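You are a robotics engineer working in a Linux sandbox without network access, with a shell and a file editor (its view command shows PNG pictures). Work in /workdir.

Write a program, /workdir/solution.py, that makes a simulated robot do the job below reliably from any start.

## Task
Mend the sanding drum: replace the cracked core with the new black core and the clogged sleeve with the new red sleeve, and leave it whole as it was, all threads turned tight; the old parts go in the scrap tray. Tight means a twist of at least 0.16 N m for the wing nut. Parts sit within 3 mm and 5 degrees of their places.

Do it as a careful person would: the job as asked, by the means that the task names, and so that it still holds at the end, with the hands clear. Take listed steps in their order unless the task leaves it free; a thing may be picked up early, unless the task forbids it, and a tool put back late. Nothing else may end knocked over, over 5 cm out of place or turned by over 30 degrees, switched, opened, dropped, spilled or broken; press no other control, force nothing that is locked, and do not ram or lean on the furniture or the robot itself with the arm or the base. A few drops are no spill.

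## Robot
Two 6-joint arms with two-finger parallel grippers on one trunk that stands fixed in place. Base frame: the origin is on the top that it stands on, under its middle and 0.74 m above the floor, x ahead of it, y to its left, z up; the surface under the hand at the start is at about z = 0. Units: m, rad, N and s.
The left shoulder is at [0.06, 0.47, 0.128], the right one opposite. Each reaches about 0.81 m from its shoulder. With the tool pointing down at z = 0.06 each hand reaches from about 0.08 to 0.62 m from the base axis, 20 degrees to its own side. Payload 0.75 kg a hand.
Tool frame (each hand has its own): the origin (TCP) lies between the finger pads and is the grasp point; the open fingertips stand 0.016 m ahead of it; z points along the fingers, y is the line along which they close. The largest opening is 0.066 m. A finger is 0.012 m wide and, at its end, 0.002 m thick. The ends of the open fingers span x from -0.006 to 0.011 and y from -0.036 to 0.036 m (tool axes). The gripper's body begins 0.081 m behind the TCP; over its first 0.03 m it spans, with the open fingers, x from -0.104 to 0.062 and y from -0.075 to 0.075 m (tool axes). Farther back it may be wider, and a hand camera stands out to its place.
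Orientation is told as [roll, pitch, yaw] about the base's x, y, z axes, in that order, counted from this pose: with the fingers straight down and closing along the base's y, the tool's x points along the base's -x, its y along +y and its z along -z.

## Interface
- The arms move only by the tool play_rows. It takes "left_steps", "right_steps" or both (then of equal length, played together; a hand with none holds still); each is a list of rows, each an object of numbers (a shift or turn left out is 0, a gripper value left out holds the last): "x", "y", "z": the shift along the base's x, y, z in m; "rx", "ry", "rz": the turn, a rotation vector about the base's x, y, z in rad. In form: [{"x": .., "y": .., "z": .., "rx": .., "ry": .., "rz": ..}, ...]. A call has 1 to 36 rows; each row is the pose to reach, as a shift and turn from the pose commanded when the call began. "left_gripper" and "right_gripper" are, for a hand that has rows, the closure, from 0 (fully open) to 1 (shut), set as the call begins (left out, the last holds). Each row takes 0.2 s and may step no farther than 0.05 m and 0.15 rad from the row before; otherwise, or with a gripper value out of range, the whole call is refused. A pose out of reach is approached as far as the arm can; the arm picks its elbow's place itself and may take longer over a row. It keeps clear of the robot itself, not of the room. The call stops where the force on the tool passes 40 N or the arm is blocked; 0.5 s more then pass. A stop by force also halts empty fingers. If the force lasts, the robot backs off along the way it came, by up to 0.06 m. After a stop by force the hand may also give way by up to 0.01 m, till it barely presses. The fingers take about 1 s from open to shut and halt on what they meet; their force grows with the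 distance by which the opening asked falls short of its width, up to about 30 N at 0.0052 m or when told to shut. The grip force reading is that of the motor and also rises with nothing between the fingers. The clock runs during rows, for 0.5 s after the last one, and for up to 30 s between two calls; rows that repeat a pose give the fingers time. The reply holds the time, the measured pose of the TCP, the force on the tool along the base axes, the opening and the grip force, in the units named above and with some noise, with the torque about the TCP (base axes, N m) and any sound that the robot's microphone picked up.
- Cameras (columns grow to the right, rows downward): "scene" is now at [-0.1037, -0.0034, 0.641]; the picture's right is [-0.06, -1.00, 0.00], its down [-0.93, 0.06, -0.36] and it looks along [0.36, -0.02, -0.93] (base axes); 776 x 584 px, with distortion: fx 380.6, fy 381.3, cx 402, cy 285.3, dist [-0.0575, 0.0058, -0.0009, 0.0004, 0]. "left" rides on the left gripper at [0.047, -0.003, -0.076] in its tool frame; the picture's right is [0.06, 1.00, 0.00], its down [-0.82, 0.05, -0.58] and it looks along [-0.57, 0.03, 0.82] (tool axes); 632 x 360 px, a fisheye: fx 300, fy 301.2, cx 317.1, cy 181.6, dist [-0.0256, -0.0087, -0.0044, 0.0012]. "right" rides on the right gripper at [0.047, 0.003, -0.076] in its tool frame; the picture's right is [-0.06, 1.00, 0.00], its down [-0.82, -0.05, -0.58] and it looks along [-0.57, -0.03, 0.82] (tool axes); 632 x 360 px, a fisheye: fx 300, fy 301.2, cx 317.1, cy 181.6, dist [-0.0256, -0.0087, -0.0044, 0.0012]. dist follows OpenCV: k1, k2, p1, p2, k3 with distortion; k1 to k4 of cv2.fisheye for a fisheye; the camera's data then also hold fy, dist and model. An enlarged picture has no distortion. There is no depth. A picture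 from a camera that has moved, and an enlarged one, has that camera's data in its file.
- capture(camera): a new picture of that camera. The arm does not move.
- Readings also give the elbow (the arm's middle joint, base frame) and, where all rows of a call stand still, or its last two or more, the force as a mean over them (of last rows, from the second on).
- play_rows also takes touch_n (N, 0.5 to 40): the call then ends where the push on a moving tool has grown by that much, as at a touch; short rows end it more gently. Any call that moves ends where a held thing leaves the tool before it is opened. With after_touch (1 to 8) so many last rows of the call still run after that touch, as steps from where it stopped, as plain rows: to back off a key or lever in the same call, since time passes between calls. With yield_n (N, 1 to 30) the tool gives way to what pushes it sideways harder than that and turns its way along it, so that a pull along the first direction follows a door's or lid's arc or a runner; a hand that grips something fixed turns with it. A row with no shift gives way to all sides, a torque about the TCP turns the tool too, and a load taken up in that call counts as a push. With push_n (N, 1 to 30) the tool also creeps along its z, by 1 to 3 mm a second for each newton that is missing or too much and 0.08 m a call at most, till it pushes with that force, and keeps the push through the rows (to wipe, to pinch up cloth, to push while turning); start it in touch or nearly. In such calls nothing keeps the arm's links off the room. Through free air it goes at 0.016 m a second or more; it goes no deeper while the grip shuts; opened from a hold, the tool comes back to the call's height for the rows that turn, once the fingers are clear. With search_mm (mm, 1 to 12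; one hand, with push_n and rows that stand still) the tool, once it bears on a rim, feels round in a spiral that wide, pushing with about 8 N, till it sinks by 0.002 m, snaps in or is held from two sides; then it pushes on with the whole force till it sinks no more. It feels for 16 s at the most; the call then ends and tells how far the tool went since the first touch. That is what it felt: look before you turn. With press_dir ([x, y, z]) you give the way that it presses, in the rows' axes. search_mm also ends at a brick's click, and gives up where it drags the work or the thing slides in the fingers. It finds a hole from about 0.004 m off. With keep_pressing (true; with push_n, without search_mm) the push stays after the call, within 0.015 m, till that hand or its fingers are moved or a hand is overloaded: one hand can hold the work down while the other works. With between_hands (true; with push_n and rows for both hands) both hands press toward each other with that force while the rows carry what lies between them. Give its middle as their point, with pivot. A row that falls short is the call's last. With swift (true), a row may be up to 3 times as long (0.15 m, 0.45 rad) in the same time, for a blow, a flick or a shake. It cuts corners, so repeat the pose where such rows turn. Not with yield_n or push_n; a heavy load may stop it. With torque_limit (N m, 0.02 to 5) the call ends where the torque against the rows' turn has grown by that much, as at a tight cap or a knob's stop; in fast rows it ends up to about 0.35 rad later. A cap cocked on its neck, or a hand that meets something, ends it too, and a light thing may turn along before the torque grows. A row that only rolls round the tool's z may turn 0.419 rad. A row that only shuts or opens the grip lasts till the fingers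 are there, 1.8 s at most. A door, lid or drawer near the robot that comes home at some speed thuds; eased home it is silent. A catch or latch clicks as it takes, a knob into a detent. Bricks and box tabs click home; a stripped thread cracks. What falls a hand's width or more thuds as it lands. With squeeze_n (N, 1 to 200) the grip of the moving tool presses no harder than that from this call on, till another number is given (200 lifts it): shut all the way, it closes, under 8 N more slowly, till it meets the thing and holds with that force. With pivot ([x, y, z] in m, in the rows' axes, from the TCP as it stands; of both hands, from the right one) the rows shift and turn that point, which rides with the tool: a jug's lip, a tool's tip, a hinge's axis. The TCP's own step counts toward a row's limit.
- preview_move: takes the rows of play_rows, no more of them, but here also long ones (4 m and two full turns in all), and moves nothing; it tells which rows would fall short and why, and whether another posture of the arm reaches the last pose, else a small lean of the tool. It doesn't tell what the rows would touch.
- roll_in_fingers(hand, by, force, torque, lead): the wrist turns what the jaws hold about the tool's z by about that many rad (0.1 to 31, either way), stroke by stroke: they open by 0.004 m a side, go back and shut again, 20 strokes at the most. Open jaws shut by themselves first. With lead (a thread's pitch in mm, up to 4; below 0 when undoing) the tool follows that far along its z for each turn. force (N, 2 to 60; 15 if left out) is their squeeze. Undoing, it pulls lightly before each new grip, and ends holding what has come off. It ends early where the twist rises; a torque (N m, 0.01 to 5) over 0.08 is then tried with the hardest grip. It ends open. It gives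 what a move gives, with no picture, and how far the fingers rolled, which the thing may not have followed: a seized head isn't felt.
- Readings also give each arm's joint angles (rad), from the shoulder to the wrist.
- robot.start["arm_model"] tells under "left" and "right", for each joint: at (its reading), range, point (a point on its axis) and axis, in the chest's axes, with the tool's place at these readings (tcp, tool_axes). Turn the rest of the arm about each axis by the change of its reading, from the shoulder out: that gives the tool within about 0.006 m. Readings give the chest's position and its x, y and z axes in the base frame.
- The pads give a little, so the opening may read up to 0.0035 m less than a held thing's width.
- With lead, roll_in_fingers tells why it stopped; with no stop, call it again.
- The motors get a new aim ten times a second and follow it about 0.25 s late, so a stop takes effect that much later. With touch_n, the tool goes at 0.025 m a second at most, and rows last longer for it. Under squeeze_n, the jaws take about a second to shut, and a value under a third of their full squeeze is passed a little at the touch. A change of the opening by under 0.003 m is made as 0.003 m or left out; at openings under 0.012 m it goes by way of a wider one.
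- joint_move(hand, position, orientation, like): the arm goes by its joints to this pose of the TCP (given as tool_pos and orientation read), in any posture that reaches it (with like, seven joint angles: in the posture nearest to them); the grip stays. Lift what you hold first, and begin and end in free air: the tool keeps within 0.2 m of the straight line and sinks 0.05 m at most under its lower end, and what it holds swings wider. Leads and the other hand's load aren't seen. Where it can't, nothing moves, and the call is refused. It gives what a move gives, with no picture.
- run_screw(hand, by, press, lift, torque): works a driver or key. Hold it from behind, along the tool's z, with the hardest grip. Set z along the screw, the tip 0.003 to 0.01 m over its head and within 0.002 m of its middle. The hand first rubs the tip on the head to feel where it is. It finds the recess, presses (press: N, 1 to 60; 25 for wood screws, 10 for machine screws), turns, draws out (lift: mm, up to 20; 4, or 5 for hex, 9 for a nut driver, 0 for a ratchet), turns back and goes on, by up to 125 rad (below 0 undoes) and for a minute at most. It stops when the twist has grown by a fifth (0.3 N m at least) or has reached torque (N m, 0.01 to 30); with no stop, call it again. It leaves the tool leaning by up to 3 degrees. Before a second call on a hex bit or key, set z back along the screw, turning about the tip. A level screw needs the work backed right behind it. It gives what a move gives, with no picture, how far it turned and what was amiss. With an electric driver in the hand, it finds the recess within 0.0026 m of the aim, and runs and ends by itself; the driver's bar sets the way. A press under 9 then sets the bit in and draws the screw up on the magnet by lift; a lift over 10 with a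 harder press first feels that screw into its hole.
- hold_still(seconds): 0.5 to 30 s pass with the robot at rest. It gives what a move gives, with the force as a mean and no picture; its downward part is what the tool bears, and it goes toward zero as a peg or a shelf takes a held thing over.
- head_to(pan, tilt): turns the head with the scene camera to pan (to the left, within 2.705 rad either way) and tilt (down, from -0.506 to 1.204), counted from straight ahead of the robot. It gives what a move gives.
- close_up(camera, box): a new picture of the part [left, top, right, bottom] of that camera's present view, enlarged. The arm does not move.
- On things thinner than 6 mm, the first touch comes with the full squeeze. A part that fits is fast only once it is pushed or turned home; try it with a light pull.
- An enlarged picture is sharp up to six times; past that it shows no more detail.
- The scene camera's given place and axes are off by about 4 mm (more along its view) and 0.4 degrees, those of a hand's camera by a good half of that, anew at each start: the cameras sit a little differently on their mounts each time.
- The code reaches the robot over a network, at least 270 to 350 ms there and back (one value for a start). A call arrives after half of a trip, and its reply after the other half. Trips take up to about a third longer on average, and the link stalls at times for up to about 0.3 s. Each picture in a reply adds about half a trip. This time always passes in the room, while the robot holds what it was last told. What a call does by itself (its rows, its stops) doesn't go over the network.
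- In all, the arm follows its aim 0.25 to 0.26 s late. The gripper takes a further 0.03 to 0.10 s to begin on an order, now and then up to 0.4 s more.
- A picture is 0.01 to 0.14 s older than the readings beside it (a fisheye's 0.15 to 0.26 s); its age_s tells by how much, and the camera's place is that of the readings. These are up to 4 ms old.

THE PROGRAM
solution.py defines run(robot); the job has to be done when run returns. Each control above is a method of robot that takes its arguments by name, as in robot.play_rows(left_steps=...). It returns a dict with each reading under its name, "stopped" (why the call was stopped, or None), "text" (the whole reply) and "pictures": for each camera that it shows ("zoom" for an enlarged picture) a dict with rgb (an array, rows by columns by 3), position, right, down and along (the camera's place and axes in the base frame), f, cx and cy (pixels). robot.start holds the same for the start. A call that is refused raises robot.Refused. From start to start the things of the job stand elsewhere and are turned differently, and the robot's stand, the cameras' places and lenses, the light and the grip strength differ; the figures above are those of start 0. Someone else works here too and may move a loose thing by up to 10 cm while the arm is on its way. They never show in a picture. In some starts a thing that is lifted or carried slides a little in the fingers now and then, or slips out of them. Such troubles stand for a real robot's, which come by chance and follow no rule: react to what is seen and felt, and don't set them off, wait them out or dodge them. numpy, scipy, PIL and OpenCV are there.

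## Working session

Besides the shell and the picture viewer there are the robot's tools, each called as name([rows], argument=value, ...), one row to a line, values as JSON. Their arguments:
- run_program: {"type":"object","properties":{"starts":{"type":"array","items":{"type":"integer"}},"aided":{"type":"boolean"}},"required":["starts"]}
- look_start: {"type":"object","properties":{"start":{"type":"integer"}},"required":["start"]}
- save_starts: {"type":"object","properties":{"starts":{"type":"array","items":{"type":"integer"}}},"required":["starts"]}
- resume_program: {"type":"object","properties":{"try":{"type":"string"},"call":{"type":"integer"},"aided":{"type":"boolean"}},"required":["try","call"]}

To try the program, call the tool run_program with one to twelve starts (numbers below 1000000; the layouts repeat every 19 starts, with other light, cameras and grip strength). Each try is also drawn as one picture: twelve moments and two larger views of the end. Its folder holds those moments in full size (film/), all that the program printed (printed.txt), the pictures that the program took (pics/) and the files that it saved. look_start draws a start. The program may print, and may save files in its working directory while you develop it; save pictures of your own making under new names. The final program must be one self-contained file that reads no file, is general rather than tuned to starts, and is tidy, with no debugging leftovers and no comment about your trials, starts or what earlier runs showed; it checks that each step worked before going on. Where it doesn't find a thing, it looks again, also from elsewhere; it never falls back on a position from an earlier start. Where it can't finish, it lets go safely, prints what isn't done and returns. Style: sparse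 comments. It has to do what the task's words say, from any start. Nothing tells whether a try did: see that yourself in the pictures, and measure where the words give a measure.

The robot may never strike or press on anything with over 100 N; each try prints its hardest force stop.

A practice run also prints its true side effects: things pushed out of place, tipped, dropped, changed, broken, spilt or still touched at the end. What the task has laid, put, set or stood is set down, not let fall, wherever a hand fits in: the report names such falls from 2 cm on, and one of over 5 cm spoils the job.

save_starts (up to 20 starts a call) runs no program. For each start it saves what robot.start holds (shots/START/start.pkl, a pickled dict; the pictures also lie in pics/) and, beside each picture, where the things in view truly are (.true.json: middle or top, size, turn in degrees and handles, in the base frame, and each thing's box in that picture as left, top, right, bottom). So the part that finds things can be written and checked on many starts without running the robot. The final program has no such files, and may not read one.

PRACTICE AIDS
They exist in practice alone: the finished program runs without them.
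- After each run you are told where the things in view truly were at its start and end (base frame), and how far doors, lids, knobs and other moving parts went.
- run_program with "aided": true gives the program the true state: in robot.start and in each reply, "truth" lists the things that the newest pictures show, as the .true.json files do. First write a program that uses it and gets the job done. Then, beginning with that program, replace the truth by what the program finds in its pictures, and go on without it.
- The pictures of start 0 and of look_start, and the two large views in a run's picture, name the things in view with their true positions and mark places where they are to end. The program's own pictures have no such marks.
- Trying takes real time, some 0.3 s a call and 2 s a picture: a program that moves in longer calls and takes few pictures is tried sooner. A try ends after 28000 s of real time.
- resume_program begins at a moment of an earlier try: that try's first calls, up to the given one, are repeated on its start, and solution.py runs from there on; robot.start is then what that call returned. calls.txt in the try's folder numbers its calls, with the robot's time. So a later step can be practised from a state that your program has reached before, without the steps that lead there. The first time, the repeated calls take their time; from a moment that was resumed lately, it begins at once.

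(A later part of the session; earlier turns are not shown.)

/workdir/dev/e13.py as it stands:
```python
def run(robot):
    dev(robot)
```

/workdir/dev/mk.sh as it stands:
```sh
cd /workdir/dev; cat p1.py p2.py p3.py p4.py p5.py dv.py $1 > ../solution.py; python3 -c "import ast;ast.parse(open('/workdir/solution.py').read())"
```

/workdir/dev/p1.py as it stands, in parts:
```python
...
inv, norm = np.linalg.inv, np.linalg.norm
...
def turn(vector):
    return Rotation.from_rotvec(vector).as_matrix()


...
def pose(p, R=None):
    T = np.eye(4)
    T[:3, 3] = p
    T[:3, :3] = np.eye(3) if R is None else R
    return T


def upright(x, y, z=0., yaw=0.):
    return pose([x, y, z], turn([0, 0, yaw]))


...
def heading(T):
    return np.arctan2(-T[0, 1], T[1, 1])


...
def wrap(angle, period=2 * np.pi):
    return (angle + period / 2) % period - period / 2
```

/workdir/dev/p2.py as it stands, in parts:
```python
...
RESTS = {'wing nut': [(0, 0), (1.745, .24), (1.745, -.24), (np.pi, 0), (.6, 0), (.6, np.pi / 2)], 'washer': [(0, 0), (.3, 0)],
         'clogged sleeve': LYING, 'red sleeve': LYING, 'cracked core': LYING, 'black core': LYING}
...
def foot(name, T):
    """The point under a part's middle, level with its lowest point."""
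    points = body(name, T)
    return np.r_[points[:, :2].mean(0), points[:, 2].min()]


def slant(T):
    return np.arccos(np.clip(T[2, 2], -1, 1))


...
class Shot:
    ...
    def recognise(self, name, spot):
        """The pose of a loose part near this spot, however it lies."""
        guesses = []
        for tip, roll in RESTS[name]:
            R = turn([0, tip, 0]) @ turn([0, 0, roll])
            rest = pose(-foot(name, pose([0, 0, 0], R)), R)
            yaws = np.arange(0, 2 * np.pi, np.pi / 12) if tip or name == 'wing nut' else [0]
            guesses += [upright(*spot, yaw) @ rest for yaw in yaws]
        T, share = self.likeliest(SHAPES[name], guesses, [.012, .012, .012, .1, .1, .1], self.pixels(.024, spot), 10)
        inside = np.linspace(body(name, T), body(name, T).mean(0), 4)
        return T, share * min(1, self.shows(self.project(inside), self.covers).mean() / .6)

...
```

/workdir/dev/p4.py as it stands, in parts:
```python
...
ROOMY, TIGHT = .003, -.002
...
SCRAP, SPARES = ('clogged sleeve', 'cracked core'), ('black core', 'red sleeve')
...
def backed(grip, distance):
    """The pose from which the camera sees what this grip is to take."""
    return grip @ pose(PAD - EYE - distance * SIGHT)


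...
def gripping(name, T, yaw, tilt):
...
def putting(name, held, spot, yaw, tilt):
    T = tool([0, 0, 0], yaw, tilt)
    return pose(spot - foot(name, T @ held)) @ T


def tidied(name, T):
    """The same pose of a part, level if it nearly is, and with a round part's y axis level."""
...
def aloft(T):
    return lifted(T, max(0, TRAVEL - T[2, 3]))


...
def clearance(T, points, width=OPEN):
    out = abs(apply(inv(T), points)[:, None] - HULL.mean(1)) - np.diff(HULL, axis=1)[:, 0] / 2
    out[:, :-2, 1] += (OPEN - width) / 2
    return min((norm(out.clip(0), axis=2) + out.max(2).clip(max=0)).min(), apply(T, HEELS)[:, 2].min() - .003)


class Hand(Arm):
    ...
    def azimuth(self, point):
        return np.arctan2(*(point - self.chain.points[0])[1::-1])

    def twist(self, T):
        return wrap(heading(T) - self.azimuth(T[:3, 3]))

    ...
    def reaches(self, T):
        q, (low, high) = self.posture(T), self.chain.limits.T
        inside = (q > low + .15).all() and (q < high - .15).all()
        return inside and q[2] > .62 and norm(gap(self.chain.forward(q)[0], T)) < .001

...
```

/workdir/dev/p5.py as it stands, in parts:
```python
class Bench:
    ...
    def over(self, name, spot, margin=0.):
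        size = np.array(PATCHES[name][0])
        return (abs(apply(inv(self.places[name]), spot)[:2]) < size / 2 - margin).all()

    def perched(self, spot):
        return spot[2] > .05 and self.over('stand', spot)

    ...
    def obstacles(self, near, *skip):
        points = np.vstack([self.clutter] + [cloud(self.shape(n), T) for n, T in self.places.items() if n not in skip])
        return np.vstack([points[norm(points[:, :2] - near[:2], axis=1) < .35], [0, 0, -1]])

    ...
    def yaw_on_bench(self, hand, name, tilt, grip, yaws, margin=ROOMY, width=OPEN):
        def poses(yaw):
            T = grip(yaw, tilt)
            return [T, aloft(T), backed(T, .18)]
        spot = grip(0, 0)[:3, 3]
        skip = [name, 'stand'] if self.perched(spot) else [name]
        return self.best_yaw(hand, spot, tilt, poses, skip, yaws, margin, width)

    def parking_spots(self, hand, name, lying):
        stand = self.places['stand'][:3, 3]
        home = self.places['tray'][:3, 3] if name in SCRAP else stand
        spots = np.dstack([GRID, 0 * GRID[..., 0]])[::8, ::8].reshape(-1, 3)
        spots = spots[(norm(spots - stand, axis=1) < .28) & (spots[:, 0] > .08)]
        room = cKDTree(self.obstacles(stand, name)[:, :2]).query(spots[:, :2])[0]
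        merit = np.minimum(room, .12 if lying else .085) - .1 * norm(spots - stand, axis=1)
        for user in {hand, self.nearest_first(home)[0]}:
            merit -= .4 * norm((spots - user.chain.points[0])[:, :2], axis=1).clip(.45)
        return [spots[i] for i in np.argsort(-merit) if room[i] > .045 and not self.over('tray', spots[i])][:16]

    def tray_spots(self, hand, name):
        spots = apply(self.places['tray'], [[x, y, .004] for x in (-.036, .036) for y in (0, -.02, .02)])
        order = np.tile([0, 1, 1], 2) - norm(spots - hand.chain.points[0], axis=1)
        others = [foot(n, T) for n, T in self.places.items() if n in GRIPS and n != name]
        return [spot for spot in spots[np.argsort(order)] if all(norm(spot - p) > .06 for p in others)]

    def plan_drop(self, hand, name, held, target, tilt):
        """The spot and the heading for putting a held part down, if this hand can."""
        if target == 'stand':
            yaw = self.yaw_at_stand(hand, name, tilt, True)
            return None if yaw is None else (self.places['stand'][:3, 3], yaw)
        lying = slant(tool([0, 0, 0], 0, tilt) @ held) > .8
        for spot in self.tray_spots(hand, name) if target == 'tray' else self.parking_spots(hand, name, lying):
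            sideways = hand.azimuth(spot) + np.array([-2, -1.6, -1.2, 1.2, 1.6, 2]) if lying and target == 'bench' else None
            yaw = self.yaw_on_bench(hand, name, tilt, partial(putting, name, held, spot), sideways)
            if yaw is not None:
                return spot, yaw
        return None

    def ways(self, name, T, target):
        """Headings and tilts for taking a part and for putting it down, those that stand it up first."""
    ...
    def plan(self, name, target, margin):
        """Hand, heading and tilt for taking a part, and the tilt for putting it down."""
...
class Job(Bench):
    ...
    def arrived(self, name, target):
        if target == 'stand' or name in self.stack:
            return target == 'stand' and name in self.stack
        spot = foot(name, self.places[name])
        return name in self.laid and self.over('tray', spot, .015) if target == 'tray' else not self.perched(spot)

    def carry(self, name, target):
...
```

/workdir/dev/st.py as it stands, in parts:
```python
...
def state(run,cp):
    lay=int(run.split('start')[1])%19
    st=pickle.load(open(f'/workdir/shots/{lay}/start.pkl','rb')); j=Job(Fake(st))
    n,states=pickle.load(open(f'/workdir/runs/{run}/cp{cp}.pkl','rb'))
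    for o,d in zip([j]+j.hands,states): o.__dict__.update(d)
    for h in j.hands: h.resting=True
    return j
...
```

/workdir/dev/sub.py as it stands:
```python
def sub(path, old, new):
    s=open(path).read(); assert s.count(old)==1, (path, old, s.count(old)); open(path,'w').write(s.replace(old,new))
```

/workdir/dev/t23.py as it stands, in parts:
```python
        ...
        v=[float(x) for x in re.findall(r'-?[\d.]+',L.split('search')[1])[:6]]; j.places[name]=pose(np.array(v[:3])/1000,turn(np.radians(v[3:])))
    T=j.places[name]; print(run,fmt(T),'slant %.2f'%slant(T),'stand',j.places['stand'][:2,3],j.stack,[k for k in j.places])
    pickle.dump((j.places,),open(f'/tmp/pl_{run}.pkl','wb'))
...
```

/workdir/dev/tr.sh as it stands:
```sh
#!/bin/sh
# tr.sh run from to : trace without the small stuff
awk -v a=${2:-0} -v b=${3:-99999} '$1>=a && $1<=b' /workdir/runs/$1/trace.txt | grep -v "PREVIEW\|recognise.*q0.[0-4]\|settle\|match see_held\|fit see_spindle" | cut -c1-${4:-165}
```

```bash
cd /workdir/dev; ./tr.sh 036_start76 310 600 | grep "plan\|MISH\|pick\|release\|STOP\|search\|see_part wing" | head -70; echo; ./tr.sh 037_start79 390 400; echo; ./tr.sh 040_start78 200 600 | grep "plan\|MISH\|pick\|release\|STOP\|search" | head -40
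```

```text
310 0s STEP search wing nut
320 618s   see_part wing nut [ 116 -168    9] y136.0 t113
320 618s   search [ 104.7 -175.9   14.1] r[-48.8 105.   22.4] foot [ 110 -171    0] wing nut [ 116 -168    9] y136.0 t113
320 618s   plan ('wing nut', 'stand', 0.003) -> NONE
322 618s   plan ('wing nut', 'bench', 0.003) -> right yaw -1.30 tilt 0.20 end 0.20
325 634s   see_part wing nut [ 116 -168    9] y136.0 t113
327 636s   see_part wing nut [ 116 -168    9] y136.0 t113
335 656s   pick r [ 106.7 -181.5  194.5] r[-42.1 105.   28. ] F[ 0.7  0.8 -5. ] w0.0138 wing nut [ 117 -167  191] y104.0 t95
345 670s   release r [ 267.  -154.1   24.2] r[-57.3  95.1  41.6] F[-6.4 -6.2 38.5] w0.0138 wing nut [ 271 -136   10] y123.0 t95
350 677s MISHAP see_part Mishap('the wing nut is not where it was') ['see_part:1157']
351 683s STEP search wing nut
357 701s   see_part wing nut [ 271 -134    9] y118.0 t100
357 701s   search [ 258.5 -142.    10.4] r[-15.9 101.5  30.7] foot [ 265 -138   -1] wing nut [ 271 -134    9] y118.0 t100
357 701s   plan ('wing nut', 'stand', 0.003) -> NONE
359 701s   plan ('wing nut', 'bench', 0.003) -> right yaw 3.63 tilt 0.00 end -0.02
362 712s   see_part wing nut [ 271 -134    9] y118.0 t100
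364 714s   see_part wing nut [ 271 -134    9] y118.0 t100
373 733s   pick r [ 254.7 -146.2  197.4] r[-14.7 100.5  31.5] F[ 0.4  1.5 -4.7] w0.0468 wing nut [ 269 -135  196] y119.0 t100
382 746s   release r [  83.7 -112.9   11. ] r[-9.  99.1 26.9] F[-0.4  0.5  7.5] w0.0468 wing nut [  99 -107    9] y111.0 t100
387 752s   see_part wing nut [  99 -107    9] y111.0 t100
387 752s   plan ('wing nut', 'stand', 0.003) -> NONE
390 752s   plan ('wing nut', 'bench', 0.003) -> right yaw 3.51 tilt 0.00 end 0.00
392 756s   see_part wing nut [  99 -107    9] y111.0 t100
394 758s   see_part wing nut [  99 -107    9] y111.0 t100
402 776s   pick r [  82.3 -114.5  198. ] r[ -7.6 100.6  28. ] F[ 0.5  1.3 -5.4] w0.0463 wing nut [  97 -107  197] y112.0 t99
411 788s   release r [  82.  -112.6   11.3] r[-6.3 99.8 27.5] F[ 0.2  1.5 10. ] w0.0460 wing nut [  98 -106    9] y110.0 t99
416 795s   see_part wing nut [  98 -106    9] y110.0 t100
416 795s   plan ('wing nut', 'stand', 0.003) -> NONE
419 795s   plan ('wing nut', 'bench', 0.003) -> right yaw 3.50 tilt 0.00 end 0.00
421 799s   see_part wing nut [  98 -106    9] y110.0 t100
423 801s   see_part wing nut [  98 -106    9] y110.0 t100
431 818s   pick r [  82.8 -113.9  198.9] r[ -6.7 100.7  28.3] F[ 1.   2.4 -5.8] w0.0463 wing nut [  97 -107  198] y112.0 t99
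440 831s   release r [  83.4 -111.6   10.8] r[-6.3 99.1 28. ] F[-0.2  1.3 11.9] w0.0460 wing nut [  99 -105    9] y111.0 t99
445 838s   see_part wing nut [  99 -105    9] y111.0 t100
445 838s   plan ('wing nut', 'stand', 0.003) -> NONE
448 838s   plan ('wing nut', 'bench', 0.003) -> right yaw 3.51 tilt 0.00 end 0.00
450 842s   see_part wing nut [  99 -105    9] y111.0 t100
452 844s   see_part wing nut [  99 -105    9] y111.0 t100
460 861s   pick r [  83.9 -112.7  199.1] r[ -7.5 100.7  27.7] F[ 0.8  1.9 -4.9] w0.0458 wing nut [  98 -105  198] y113.0 t97
469 874s   release r [  83.1 -112.5   10.9] r[-8.4 97.7 29.2] F[ 0.2 -0.2 14.5] w0.0458 wing nut [  99 -106   10] y112.0 t97
474 881s   see_part wing nut [ 100 -105    9] y111.0 t100
474 881s   plan ('wing nut', 'stand', 0.003) -> NONE
477 881s   plan ('wing nut', 'bench', 0.003) -> right yaw 3.51 tilt 0.00 end 0.00
479 885s   see_part wing nut [ 100 -105    9] y111.0 t100
481 887s   see_part wing nut [ 100 -105    9] y111.0 t100
490 906s   pick r [  84.5 -111.2  200.2] r[ -7.5 100.9  28.4] F[-0.2  1.4 -4.6] w0.0463 wing nut [  98 -105  199] y113.0 t99
498 918s   release r [  83.2 -113.    11.3] r[-6.7 99.9 28. ] F[ 0.4 -0.7 10. ] w0.0460 wing nut [  99 -107    9] y111.0 t99
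503 924s   see_part wing nut [  99 -106    9] y111.0 t100
503 924s   plan ('wing nut', 'stand', 0.003) -> NONE
506 924s   plan ('wing nut', 'bench', 0.003) -> right yaw 3.51 tilt 0.00 end 0.00
508 928s   see_part wing nut [  99 -106    9] y111.0 t100
510 930s   see_part wing nut [  99 -106    9] y111.0 t100
522 953s   pick r [  83.  -113.3  197. ] r[ -7.6 100.2  28. ] F[-0.5  1.2 -4.6] w0.0463 wing nut [  98 -107  197] y111.0 t100
530 965s   release r [  83.  -112.6   11.4] r[ -5.4 100.   27.1] F[ 0.5 -0.3 11.4] w0.0463 wing nut [  99 -107    9] y109.0 t99
535 972s   see_part wing nut [  99 -106    9] y110.0 t100
535 972s   plan ('wing nut', 'stand', 0.003) -> NONE
538 972s   plan ('wing nut', 'bench', 0.003) -> right yaw 3.48 tilt 0.00 end 0.00
540 976s   see_part wing nut [  99 -106    9] y110.0 t100
542 978s   see_part wing nut [  99 -106    9] y110.0 t100
550 995s   pick r [  83.4 -113.5  196.4] r[ -6.3 100.   27.5] F[ 1.2  1.6 -4.1] w0.0463 wing nut [  98 -106  197] y110.0 t100
559 1008s   release r [  82.5 -112.3   11.5] r[-6.3 99.9 27.1] F[ 0.  -0.9 11.5] w0.0460 wing nut [  98 -106    9] y110.0 t99
564 1014s   see_part wing nut [  99 -106    9] y110.0 t100
564 1014s   plan ('wing nut', 'stand', 0.003) -> NONE
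567 1014s   plan ('wing nut', 'bench', 0.003) -> right yaw 3.48 tilt 0.00 end 0.00
569 1018s   see_part wing nut [  99 -106    9] y110.0 t100
571 1021s   see_part wing nut [  99 -106    9] y110.0 t100
579 1039s   pick r [  80.1 -114.6  198. ] r[-7.  99.8 26.2] F[-0.3  1.7 -5.5] w0.0460 wing nut [  95 -107  199] y110.0 t99
588 1051s   release r [  83.  -113.2   11.2] r[-7.3 98.7 26.9] F[-0.1 -0.3 11.5] w0.0460 wing nut [  99 -107    9] y110.0 t98
593 1058s   see_part wing nut [  99 -106    9] y110.0 t100
593 1058s MISHAP carry Trouble('the wing nut could not be brought to its place') ['carry:1314']

390 0s STEP carry wing nut stand
390 0s   plan ('wing nut', 'stand', 0.003) -> NONE
390 0s   plan ('wing nut', 'bench', 0.003) -> NONE
390 0s   plan ('wing nut', 'stand', -0.002) -> NONE
392 784s   plan ('wing nut', 'bench', -0.002) -> NONE
392 784s MISHAP carry Trouble('no hand can get at the wing nut') ['carry:1313']
392 784s TROUBLE put on the wing nut no hand can get at the wing nut

216 425s   plan ('cracked core', 'tray', 0.003) -> NONE
218 425s   plan ('clogged sleeve', 'tray', 0.003) -> right yaw 0.90 tilt 0.00 end 0.00
230 459s   pick r [ 353.2 -103.7  170.3] r[-0.2 -0.1 51.3] F[-7.6 -9.  -5.8] w0.0499 clogged sleeve [354 -99 194] y-74.0 t0
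238 472s   release r [350.8 -72.3   6. ] r[ -0.5   0.  110.9] F[-1.5  0.5  9.3] w0.0499 clogged sleeve [350 -68  29] y-15.0 t0
259 487s   plan ('cracked core', 'tray', 0.003) -> NONE
261 487s   plan ('cracked core', 'bench', 0.003) -> left yaw -1.01 tilt 0.00 end 0.00
271 517s   pick l [303.6  92.3 176.7] r[  0.   -0.1 -57.8] F[ 1.5 -1.5 -4.5] w0.0452 cracked core [301  90 202] y-90.0 t0
279 530s   release l [150.3 -10.1  -1.1] r[  0.3  -0.  -93.8] F[ 1.9 -3.7 12. ] w0.0452 cracked core [149 -11  25] y-126.0 t0
305 546s   plan ('cracked core', 'tray', 0.003) -> NONE
307 546s   plan ('cracked core', 'bench', 0.003) -> right yaw 1.62 tilt 0.00 end 0.00
321 585s   pick r [151.5 -15.8 173. ] r[ 0.2 -0.3 93.1] F[ -2.4 -10.6  -5.8] w0.0417 cracked core [149  -8 175] y-132.0 t4
366 661s   release r [ 249.2 -172.2   15.4] r[-9.1 11.3 73.1] F[ -7.7 -12.5  37.2] w0.0421 cracked core [ 245 -178   25] y-152.0 t0
385 680s   plan ('cracked core', 'tray', 0.003) -> NONE
387 680s   plan ('cracked core', 'bench', 0.003) -> right yaw 0.99 tilt 0.00 end 0.00
399 709s   pick r [ 245.2 -184.3  171.8] r[-0.1  0.2 56.3] F[-0.6 -0.4 -6.1] w0.0425 cracked core [ 245 -178  196] y-147.0 t0
407 721s   release r [ 249.1 -172.1   -0.1] r[-2.7  2.7 85.4] F[0.1 1.  2.1] w0.0425 cracked core [ 248 -167   26] y-118.0 t1
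426 740s   plan ('cracked core', 'tray', 0.003) -> NONE
428 740s   plan ('cracked core', 'bench', 0.003) -> right yaw 1.25 tilt 0.00 end 0.00
442 770s   pick r [ 247.8 -173.3  171.7] r[-0.3 -0.1 71.5] F[ 1.2  1.3 -5.7] w0.0425 cracked core [ 248 -166  196] y-119.0 t0
450 782s   release r [ 250.5 -171.2    0.3] r[-2.2  2.3 85.7] F[0.2 0.9 2.6] w0.0425 cracked core [ 250 -166   26] y-105.0 t0
469 801s   plan ('cracked core', 'tray', 0.003) -> NONE
471 801s   plan ('cracked core', 'bench', 0.003) -> right yaw 1.25 tilt 0.00 end 0.00
484 830s   pick r [ 252.3 -173.8  171.4] r[ 0.  -0.  71.2] F[ 2.3  0.9 -6.3] w0.0429 cracked core [ 251 -167  178] y-102.0 t2
493 844s   release r [ 250.8 -170.9    7.8] r[-9.9 10.3 84.8] F[-2.2 -2.3 22.4] w0.0421 cracked core [ 248 -178   25] y-83.0 t0
512 862s   plan ('cracked core', 'tray', 0.003) -> NONE
514 862s   plan ('cracked core', 'bench', 0.003) -> right yaw 0.98 tilt 0.00 end 0.00
526 891s   pick r [ 247.8 -182.2  171.4] r[-0.1 -0.4 56. ] F[ 0.4  1.6 -6.1] w0.0417 cracked core [ 248 -177  196] y-82.0 t0
534 904s   release r [ 250.4 -171.1   -0.1] r[-2.7  2.7 85.8] F[1.2 1.  2.2] w0.0417 cracked core [ 250 -167   26] y-52.0 t1
553 922s   plan ('cracked core', 'tray', 0.003) -> NONE
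555 922s   plan ('cracked core', 'bench', 0.003) -> right yaw 1.25 tilt 0.00 end 0.00
569 953s   pick r [ 250.6 -171.   172.6] r[ 0.2 -0.6 71.2] F[ 1.7  0.2 -6.5] w0.0433 cracked core [ 250 -165  197] y-52.0 t1
577 966s   release r [ 250.1 -171.7   -0.5] r[-2.7  3.  86. ] F[0.8 1.7 3.4] w0.0425 cracked core [ 249 -167   25] y-43.0 t0
582 973s MISHAP carry Trouble('the cracked core could not be brought to its place') ['carry:1314']
```

```bash
cd /workdir/dev; cat st.py; cat t24.py | head -40; ls ../runs/040_start78 ../runs/036_start76 ../runs/037_start79; grep PREVIEW ../runs/040_start78/trace.txt | head -12 | cut -c1-220
```

```text
"""planner state from a checkpoint"""
from t7 import *
def state(run,cp):
    lay=int(run.split('start')[1])%19
    st=pickle.load(open(f'/workdir/shots/{lay}/start.pkl','rb')); j=Job(Fake(st))
    n,states=pickle.load(open(f'/workdir/runs/{run}/cp{cp}.pkl','rb'))
    for o,d in zip([j]+j.hands,states): o.__dict__.update(d)
    for h in j.hands: h.resting=True
    return j
def lastcp(run): return max(int(p.split('cp')[-1][:-4]) for p in glob.glob(f'/workdir/runs/{run}/cp*.pkl'))
from st import *
for run,name in (('033_start77','wing nut'),('033_start64','wing nut'),('033_start80','wing nut'),('033_start76','wing nut'),('033_start63','black core')):
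    j=state(run,lastcp(run)); j.places,=pickle.load(open(f'/tmp/pl_{run}.pkl','rb')); T=j.places[name]
    for margin,target in product((ROOMY,TIGHT),('stand','bench')):
        t0=time.time(); p=j.plan(name,target,margin); print(run,target,p and (p[0].side,'rel %.2f tw %.2f'%(wrap(p[1]-heading(T)),wrap(p[1]-p[0].azimuth(T[:3,3]))),p[2:]),'%.1fs'%(time.time()-t0))
../runs/036_start76:
calls.txt
cp310.pkl
cp351.pkl
film
film.png
fits.pkl
log.pkl
pics
printed.txt
solution.py
trace.txt

../runs/037_start79:
calls.txt
cp390.pkl
film
film.png
fits.pkl
log.pkl
pics
printed.txt
solution.py
trace.txt

../runs/040_start78:
calls.txt
cp201.pkl
film
film.png
fits.pkl
log.pkl
pics
printed.txt
solution.py
trace.txt
377 668s    PREVIEW right hand would fall short: row 21, 22, 23, 24, 25, 26 (row 21: the arm can't take that pose from this posture; short b
418 728s    PREVIEW right hand would fall short: row 21, 22, 23, 24, 25, 26 (row 21: the arm can't take that pose from this posture; short b
461 789s    PREVIEW right hand would fall short: row 21, 22, 23, 24, 25, 26 (row 21: the arm can't take that pose from this posture; short b
504 851s    PREVIEW right hand would fall short: row 21, 22, 23, 24, 25, 26 (row 21: the arm can't take that pose from this posture; short b
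545 910s    PREVIEW right hand would fall short: row 21, 22, 23, 24, 25, 26 (row 21: the arm can't take that pose from this posture; short b
```

```bash
cd /workdir/dev; cat > t26.py <<'E'
from st import *
j=state('040_start78',201)
print({k:(v[:3,3]*1000).round() for k,v in j.places.items()}, np.degrees(heading(j.places['tray'])))
j.places['clogged sleeve']=upright(.3508,-.0723,.004)
name='cracked core'
for h in j.hands:
  for spot in j.tray_spots(h,name):
    pts=j.obstacles(spot,name)
    for tilt in (0,.35,-.35):
      held=inv(gripping(name,np.eye(4),0,tilt))
      best=[]
      for tw in np.arange(-2.25,2.3,.25):
        T=putting(name,held,spot,h.azimuth(spot)+tw,tilt)
        best.append((round(min(clearance(x,pts) for x in (T,aloft(T),backed(T,.18)))*1000),tw,all(map(h.reaches,(T,aloft(T),backed(T,.18))))))
      print(h.side,(spot*1000).round(),tilt,sorted(best)[-3:])
E
python3 t26.py; awk '$1>=238 && $1<=261' ../runs/040_start78/trace.txt | cut -c1-200; grep -n "^2[45][0-9] " ../runs/040_start78/calls.txt | head -20 | cut -c1-200
```

```text
{'stand': array([300.,  89.,  -0.]), 'tray': array([ 368., -104.,    0.]), 'black core': array([403., 122.,  -0.]), 'red sleeve': array([320., 248.,  -0.]), 'wing nut': array([170.,  90.,   0.]), 'washer': array([ 415., -167.,    9.]), 'clogged sleeve': array([ 351., -104.,    3.])} 119.37807119052343
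238 472s   release r [350.8 -72.3   6. ] r[ -0.5   0.  110.9] F[-1.5  0.5  9.3] w0.0499 clogged sleeve [350 -68  29] y-15.0 t0
243 479s     match see_part q0.97 [349.4 -73.6   5.1] r[ -0.1   0.8 111.5] d [-2.  -0.9  1.1]
243 479s   see_part clogged sleeve [350 -68  29] y-15.0 t0
259 487s   plan ('cracked core', 'tray', 0.003) -> NONE
261 487s   plan ('cracked core', 'bench', 0.003) -> left yaw -1.01 tilt 0.00 end 0.00
240:240 476.1 s play_rows
241:241 477.4 s play_rows
242:242 479.2 s play_rows
243:243 479.6 s close_up
244:244 482.5 s play_rows
245:245 487.3 s play_rows
246:246 487.7 s preview_move
247:247 488.3 s preview_move
248:248 489.1 s preview_move
249:249 489.8 s preview_move
250:250 490.3 s preview_move
251:251 490.9 s preview_move
252:252 491.4 s preview_move
253:253 492.0 s preview_move
254:254 492.5 s preview_move
255:255 493.1 s preview_move
256:256 493.7 s preview_move
257:257 494.5 s preview_move
258:258 495.1 s preview_move
259:259 495.6 s preview_move
```

```bash
cd /workdir/dev; ./tr.sh 033_start78 95 202 | grep "DROP\|search\|spotted\|see_part\|MISH\|STEP" | cut -c1-190; echo; ./tr.sh 033_start79 330 392 | grep "DROP\|search\|spotted\|see_part\|MISH\|STEP" | cut -c1-190
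```

```text
97 237s     match see_part q0.90 [170.4  90.2   0. ] r[ -0.   -0.  -73.3] d [0.4 0.2 0. ]
97 237s   see_part wing nut [168  89  12] y17.0 t0
98 240s STEP carry washer bench
112 261s DROP washer 1 u0.19 [276.5 117.5 186.9] r[ -0.1  -0.2 -58.6]
114 264s MISHAP set_down Mishap('the washer has left the fingers') ['set_down:1173', 'travel:676', 'dropping:1413']
114 264s STEP carry washer bench
114 264s STEP search washer
135 295s     recognise spotted q0.73 [ 405.3 -144.5   24.5] r[  7.4  11.1 -59.7] at [ 401 -137    0]
135 295s   search [ 410.1 -161.2    9.3] r[  7.1  11.4 -63.3] foot [ 411 -163    4] washer [-1368   240  -715] y-3.0 t90
135 295s STEP carry clogged sleeve tray
155 336s DROP clogged sleeve 0 u0.52 [301.1  86.3 123.3] r[ 0.3 -0.2 66.6]
157 339s MISHAP pick Mishap('the clogged sleeve has left the fingers') ['pick:1143', 'dropping:1413']
158 341s STEP carry clogged sleeve tray
158 341s STEP search clogged sleeve
161 351s     recognise spotted q0.56 [310.3  91.1 138.9] r[ 127.    -0.2 -127.4] at [303  91 118]
163 354s   search on stack clogged sleeve [300  89  99] y-90.0 t0
200 418s     match see_part q0.99 [ 350.6 -103.7    3.4] r[-0.2  0.9 82.1] d [ -0.4 -31.2  -0.6]
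200 418s   see_part clogged sleeve [ 353 -100   29] y-75.0 t0
201 421s STEP carry cracked core tray

336 675s STEP carry washer stand
340 680s     match see_part q0.97 [ 90.9 229.9  -0.2] r[   0.     0.1 -127.2] d [ 0.4  0.4 -0.4]
340 680s   see_part washer [ 90 228   6] y-140.0 t0
342 682s     match see_part q0.96 [ 90.4 229.7   0.1] r[  -0.     0.1 -127. ] d [-0.5 -0.2  0.2]
342 682s   see_part washer [ 90 228   6] y-140.0 t0
353 702s DROP washer 1 u0.11 [ 96.4 214.2 183.9] r[  -0.1    0.2 -120.5]
355 704s MISHAP thread_on Mishap('the washer has left the fingers') ['thread_on:1219', 'travel:676', 'dropping:1413']
355 704s STEP carry washer stand
355 704s STEP search washer
361 713s     recognise spotted q1.00 [ 94.  203.8  -1.8] r[ -0.1  -0.3 -15.4] at [ 93 203   0]
361 713s   search [ 93.4 203.2   0.1] r[  0.    0.  -15.4] foot [ 93 203   0] washer [ 91 205   6] y-135.0 t0
366 724s     match see_part q0.95 [ 91.6 207.1  -0. ] r[  0.1   0.  -16.5] d [-1.8  3.9 -0.1]
366 724s   see_part washer [ 91 205   6] y-135.0 t0
368 726s     match see_part q0.97 [ 91.8 207.1  -0.1] r[  0.1   0.  -17.5] d [ 0.2 -0.1 -0.1]
368 726s   see_part washer [ 91 205   6] y-135.0 t0
390 763s STEP carry wing nut stand
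390 763s MISHAP carry Trouble('no hand can get at the wing nut') ['carry:1267']
```

```bash
cd /workdir/dev; cat > t27.py <<'E'
from st import *
j=state('036_start76',351)
name='wing nut'
for p,r in (([258.5,-142,10.4],[-15.9,101.5,30.7]),([83.7,-112.9,11],[-9,99.1,26.9])):
  T=j.places[name]=pose(np.array(p)/1000,turn(np.radians(r)))
  print('axis',T[:3,2].round(2),'heading',heading(T))
  for yaws,tilt,end in j.ways(name,T,'bench')[:7]:
    for h in j.hands[1:]:
      g=gripping(name,T,yaws[0],tilt); pts=j.obstacles(T[:3,3],name)
      ps=[g,aloft(g),backed(g,.18)]
      print(h.side,'yaw %.2f tw %.2f tilt %.2f end %.2f'%(yaws[0],wrap(yaws[0]-h.azimuth(T[:3,3])),tilt,end),[round(clearance(x,pts)*1000) for x in ps],[h.reaches(x) for x in ps], j.plan_drop(h,name,inv(g)@T,'bench',end))
E
python3 t27.py
```

```text
axis [ 0.85  0.49 -0.19] heading 0.48448236403291517
right yaw 0.48 tw -0.54 tilt -0.62 end 0.88 [-68, -14, -68] [np.True_, np.False_, np.True_] (array([ 0.09, -0.11,  0.  ]), np.float64(0.45327674377570215))
right yaw 3.63 tw 2.60 tilt 0.75 end -0.75 [-55, -7, -69] [np.True_, np.False_, np.False_] (array([ 0.09, -0.11,  0.  ]), np.float64(3.754475245559947))
right yaw 0.48 tw -0.54 tilt -0.50 end 0.88 [-54, -7, -46] [np.True_, np.False_, np.True_] (array([ 0.09, -0.11,  0.  ]), np.float64(0.7020200702114319))
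right yaw 3.63 tw 2.60 tilt 0.62 end -0.75 [-46, 14, -68] [np.True_, np.False_, np.True_] (array([ 0.09, -0.11,  0.  ]), np.float64(3.7562868479094327))
right yaw 0.48 tw -0.54 tilt 0.00 end 0.02 [-4, 36, 24] [np.True_, np.True_, np.True_] (array([ 0.09, -0.11,  0.  ]), np.float64(-0.5120461300800268))
right yaw 3.63 tw 2.60 tilt 0.00 end -0.02 [24, 65, 33] [np.True_, np.True_, np.True_] (array([ 0.09, -0.11,  0.  ]), np.float64(0.2879538699199733))
right yaw 0.48 tw -0.54 tilt 0.00 end 0.00 [-4, 36, 24] [np.True_, np.True_, np.True_] (array([ 0.09, -0.11,  0.  ]), np.float64(-0.5120461300800268))
axis [ 0.91  0.39 -0.14] heading 0.37505304558713454
right yaw 0.38 tw -1.13 tilt -0.62 end 0.88 [-49, 37, -32] [np.True_, np.True_, np.True_] (array([ 0.09, -0.11,  0.  ]), np.float64(0.45384998128551013))
right yaw 3.52 tw 2.01 tilt 0.75 end -0.75 [-49, 52, -42] [np.True_, np.True_, np.True_] (array([ 0.09, -0.11,  0.  ]), np.float64(3.75372370786978))
right yaw 0.38 tw -1.13 tilt -0.50 end 0.88 [-49, 58, -18] [np.True_, np.True_, np.True_] (array([ 0.09, -0.11,  0.  ]), np.float64(0.7024382375690241))
right yaw 3.52 tw 2.01 tilt 0.62 end -0.75 [-42, 60, -30] [np.True_, np.True_, np.True_] (array([ 0.09, -0.11,  0.  ]), np.float64(3.755694212689151))
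right yaw 0.38 tw -1.13 tilt 0.00 end 0.00 [-6, 46, 30] [np.True_, np.True_, np.True_] (array([ 0.09, -0.11,  0.  ]), np.float64(-0.5120461300800268))
right yaw 3.52 tw 2.01 tilt 0.00 end 0.00 [8, 36, 30] [np.True_, np.True_, np.True_] (array([ 0.09, -0.11,  0.  ]), np.float64(3.4879538699199735))
right yaw 0.38 tw -1.13 tilt 0.00 end -0.03 [-6, 46, 30] [np.True_, np.True_, np.True_] (array([ 0.09, -0.11,  0.  ]), np.float64(-0.5120461300800268))
```

```bash
cd /workdir/dev; cp p5.py old/p5_040.py; python3 - <<'E'
from sub import sub
sub('p5.py', '''        return [spots[i] for i in np.argsort(-merit) if room[i] > .045 and not self.over('tray', spots[i])][:16]
''', '''        chosen = []
        for i in np.argsort(-merit):
            if room[i] > .045 and not self.over('tray', spots[i]) and all(norm(spots[i] - spot) > .035 for spot in chosen):
                chosen.append(spots[i])
        return chosen[:24 if lying else 12]
''')
sub('p5.py', '''    def plan_drop(self''', '''    def can_stand_up(self, name, T):
        points = self.obstacles(T[:3, 3], name)
        for (yaws, tilt, end), hand in product(self.ways(name, T, 'bench'), self.hands):
            grip = gripping(name, T, yaws[0], tilt)
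            if abs(tilt - end) > 1 and abs(hand.twist(grip)) < 2.5 and all(
                    hand.reaches(P) and clearance(P, points) > .008 for P in (grip, aloft(grip), backed(grip, .18))):
                return True
        return False

    def plan_drop(self''')
sub('p5.py', '''            sideways = hand.azimuth(spot) + np.array([-2, -1.6, -1.2, 1.2, 1.6, 2]) if lying and target == 'bench' else None
            yaw = self.yaw_on_bench(hand, name, tilt, partial(putting, name, held, spot), sideways)
''', '''            put, yaws = partial(putting, name, held, spot), None
            if lying and name not in SCRAP:
                yaws = [yaw for yaw in hand.azimuth(spot) + np.arange(-2, 2.1, .5)
                        if self.can_stand_up(name, tidied(name, put(yaw, tilt) @ held))]
            yaw = self.yaw_on_bench(hand, name, tilt, put, yaws)
''')
sub('p5.py', '''        return name in self.laid and self.over('tray', spot, .015) if target == 'tray' else not self.perched(spot)
''', '''        if target == 'tray':
            return name in self.laid and self.over('tray', spot, .015)
        return not self.perched(spot) and not self.over('tray', spot)
''')
E
cat > t27.py <<'E'
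from st import *
j=state('036_start76',351)
name='wing nut'
for p,r in (([258.5,-142,10.4],[-15.9,101.5,30.7]),([83.7,-112.9,11],[-9,99.1,26.9]),([104.7,-175.9,14.1],[-48.8,105,22.4])):
  T=j.places[name]=pose(np.array(p)/1000,turn(np.radians(r)))
  for i in range(4):
    t0=time.time(); T=j.places[name]
    if j.plan(name,'stand',ROOMY): print('  -> stand'); break
    pl=j.plan(name,'bench',ROOMY) or j.plan(name,'bench',TIGHT)
    if not pl: print('NONE','%.1fs'%(time.time()-t0)); break
    h,yaw,tilt,end=pl; held=inv(gripping(name,T,yaw,tilt))@T
    spot,y2=j.plan_drop(h,name,held,'bench',end); T=putting(name,held,spot,y2,end)@held
    j.places[name]=upright(*foot(name, T), heading(T)) if slant(T) < .5 else tidied(name, T)
    print(h.side,np.round([yaw,tilt,end],2),spot,'slant %.2f'%slant(T),'%.1fs'%(time.time()-t0))
E
python3 t27.py
```

```text
right [ 3.63  0.   -0.02] [ 0.09 -0.11  0.  ] slant 1.74 2.1s
right [ 3.63 -0.62  0.88] [ 0.09 -0.11  0.  ] slant 0.25 0.5s
  -> stand
right [3.52 0.   0.  ] [ 0.09 -0.11  0.  ] slant 1.71 2.1s
right [ 3.63 -0.62  0.88] [ 0.09 -0.11  0.  ] slant 0.22 0.4s
  -> stand
NONE 191.7s
```

```bash
cd /workdir/dev; python3 - <<'E'
from sub import sub
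sub('p2.py', '''def slant(T):''', '''def resting(name, tip, roll):
    R = turn([0, tip, 0]) @ turn([0, 0, roll])
    return pose(-foot(name, pose([0, 0, 0], R)), R)


def slant(T):''')
sub('p2.py', '''            R = turn([0, tip, 0]) @ turn([0, 0, roll])
            rest = pose(-foot(name, pose([0, 0, 0], R)), R)
            yaws''', '''            yaws''')
sub('p2.py', '''upright(*spot, yaw) @ rest for''', '''upright(*spot, yaw) @ resting(name, tip, roll) for''')
sub('p5.py', '''    def can_stand_up(self, name, T):
        points = self.obstacles(T[:3, 3], name)
''', '''    def can_stand_up(self, name, spot, axis):
        """Whether there will be room to stand up a part that is laid at this spot with its axis this way."""
        T = upright(*spot, np.arctan2(axis[1], axis[0])) @ resting(name, RESTS[name][1][0], 0)
        points = self.obstacles(spot, name)
''')
sub('p5.py', '''self.can_stand_up(name, tidied(name, put(yaw, tilt) @ held))]''', '''self.can_stand_up(name, spot, (put(yaw, tilt) @ held)[:3, 2])]''')
sub('p5.py', '''hand.reaches(P) and clearance(P, points) > .008 for''', '''clearance(P, points) > .008 and hand.reaches(P) for''')
E
time python3 t27.py
```

```text
right [ 3.63  0.   -0.02] [ 0.09 -0.11  0.  ] slant 1.74 1.9s
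right [ 3.63 -0.62  0.88] [ 0.09 -0.11  0.  ] slant 0.25 0.5s
  -> stand
right [3.52 0.   0.  ] [ 0.09 -0.11  0.  ] slant 1.71 1.9s
right [ 3.63 -0.62  0.88] [ 0.09 -0.11  0.  ] slant 0.22 0.5s
  -> stand
right [-1.3  0.2  0.2] [ 0.09 -0.11  0.  ] slant 2.00 5.7s
right [ 0.44  0.   -0.25] [ 0.29 -0.27  0.  ] slant 1.74 11.5s
right [-1.46 -0.62  0.88] [ 0.09 -0.11  0.  ] slant 0.25 0.5s
  -> stand
real	0m23.606s
user	0m23.588s
sys	0m0.073s
```

```bash
cd /workdir/dev; python3 t7.py 1 5 2>&1 | tail; sh mk.sh e13.py
```

```text
1 [30  9]  | l t0.00 1.3 0.0 [17  9] | l t0.00 0.0 0.0 [33 25] | r t0.50 0.0 0.2 | r t0.50 0.0 -0.0 | l t0.50 2.3 -0.0 | l t0.00 0.0 0.0 | l t0.00 0.0 0.0 | l t0.00 0.0 0.0 15s
5 [25  4]  | l t0.00 -1.7 0.8 [11  9] | l t0.00 -0.0 -1.0 [31 19] | r t0.20 -0.0 0.2 | r t0.20 -0.0 -0.0 | l t0.00 -1.0 -0.2 | l t0.00 0.0 -0.2 | l t0.00 -1.0 0.0 | l t0.00 0.8 0.0 13s
```

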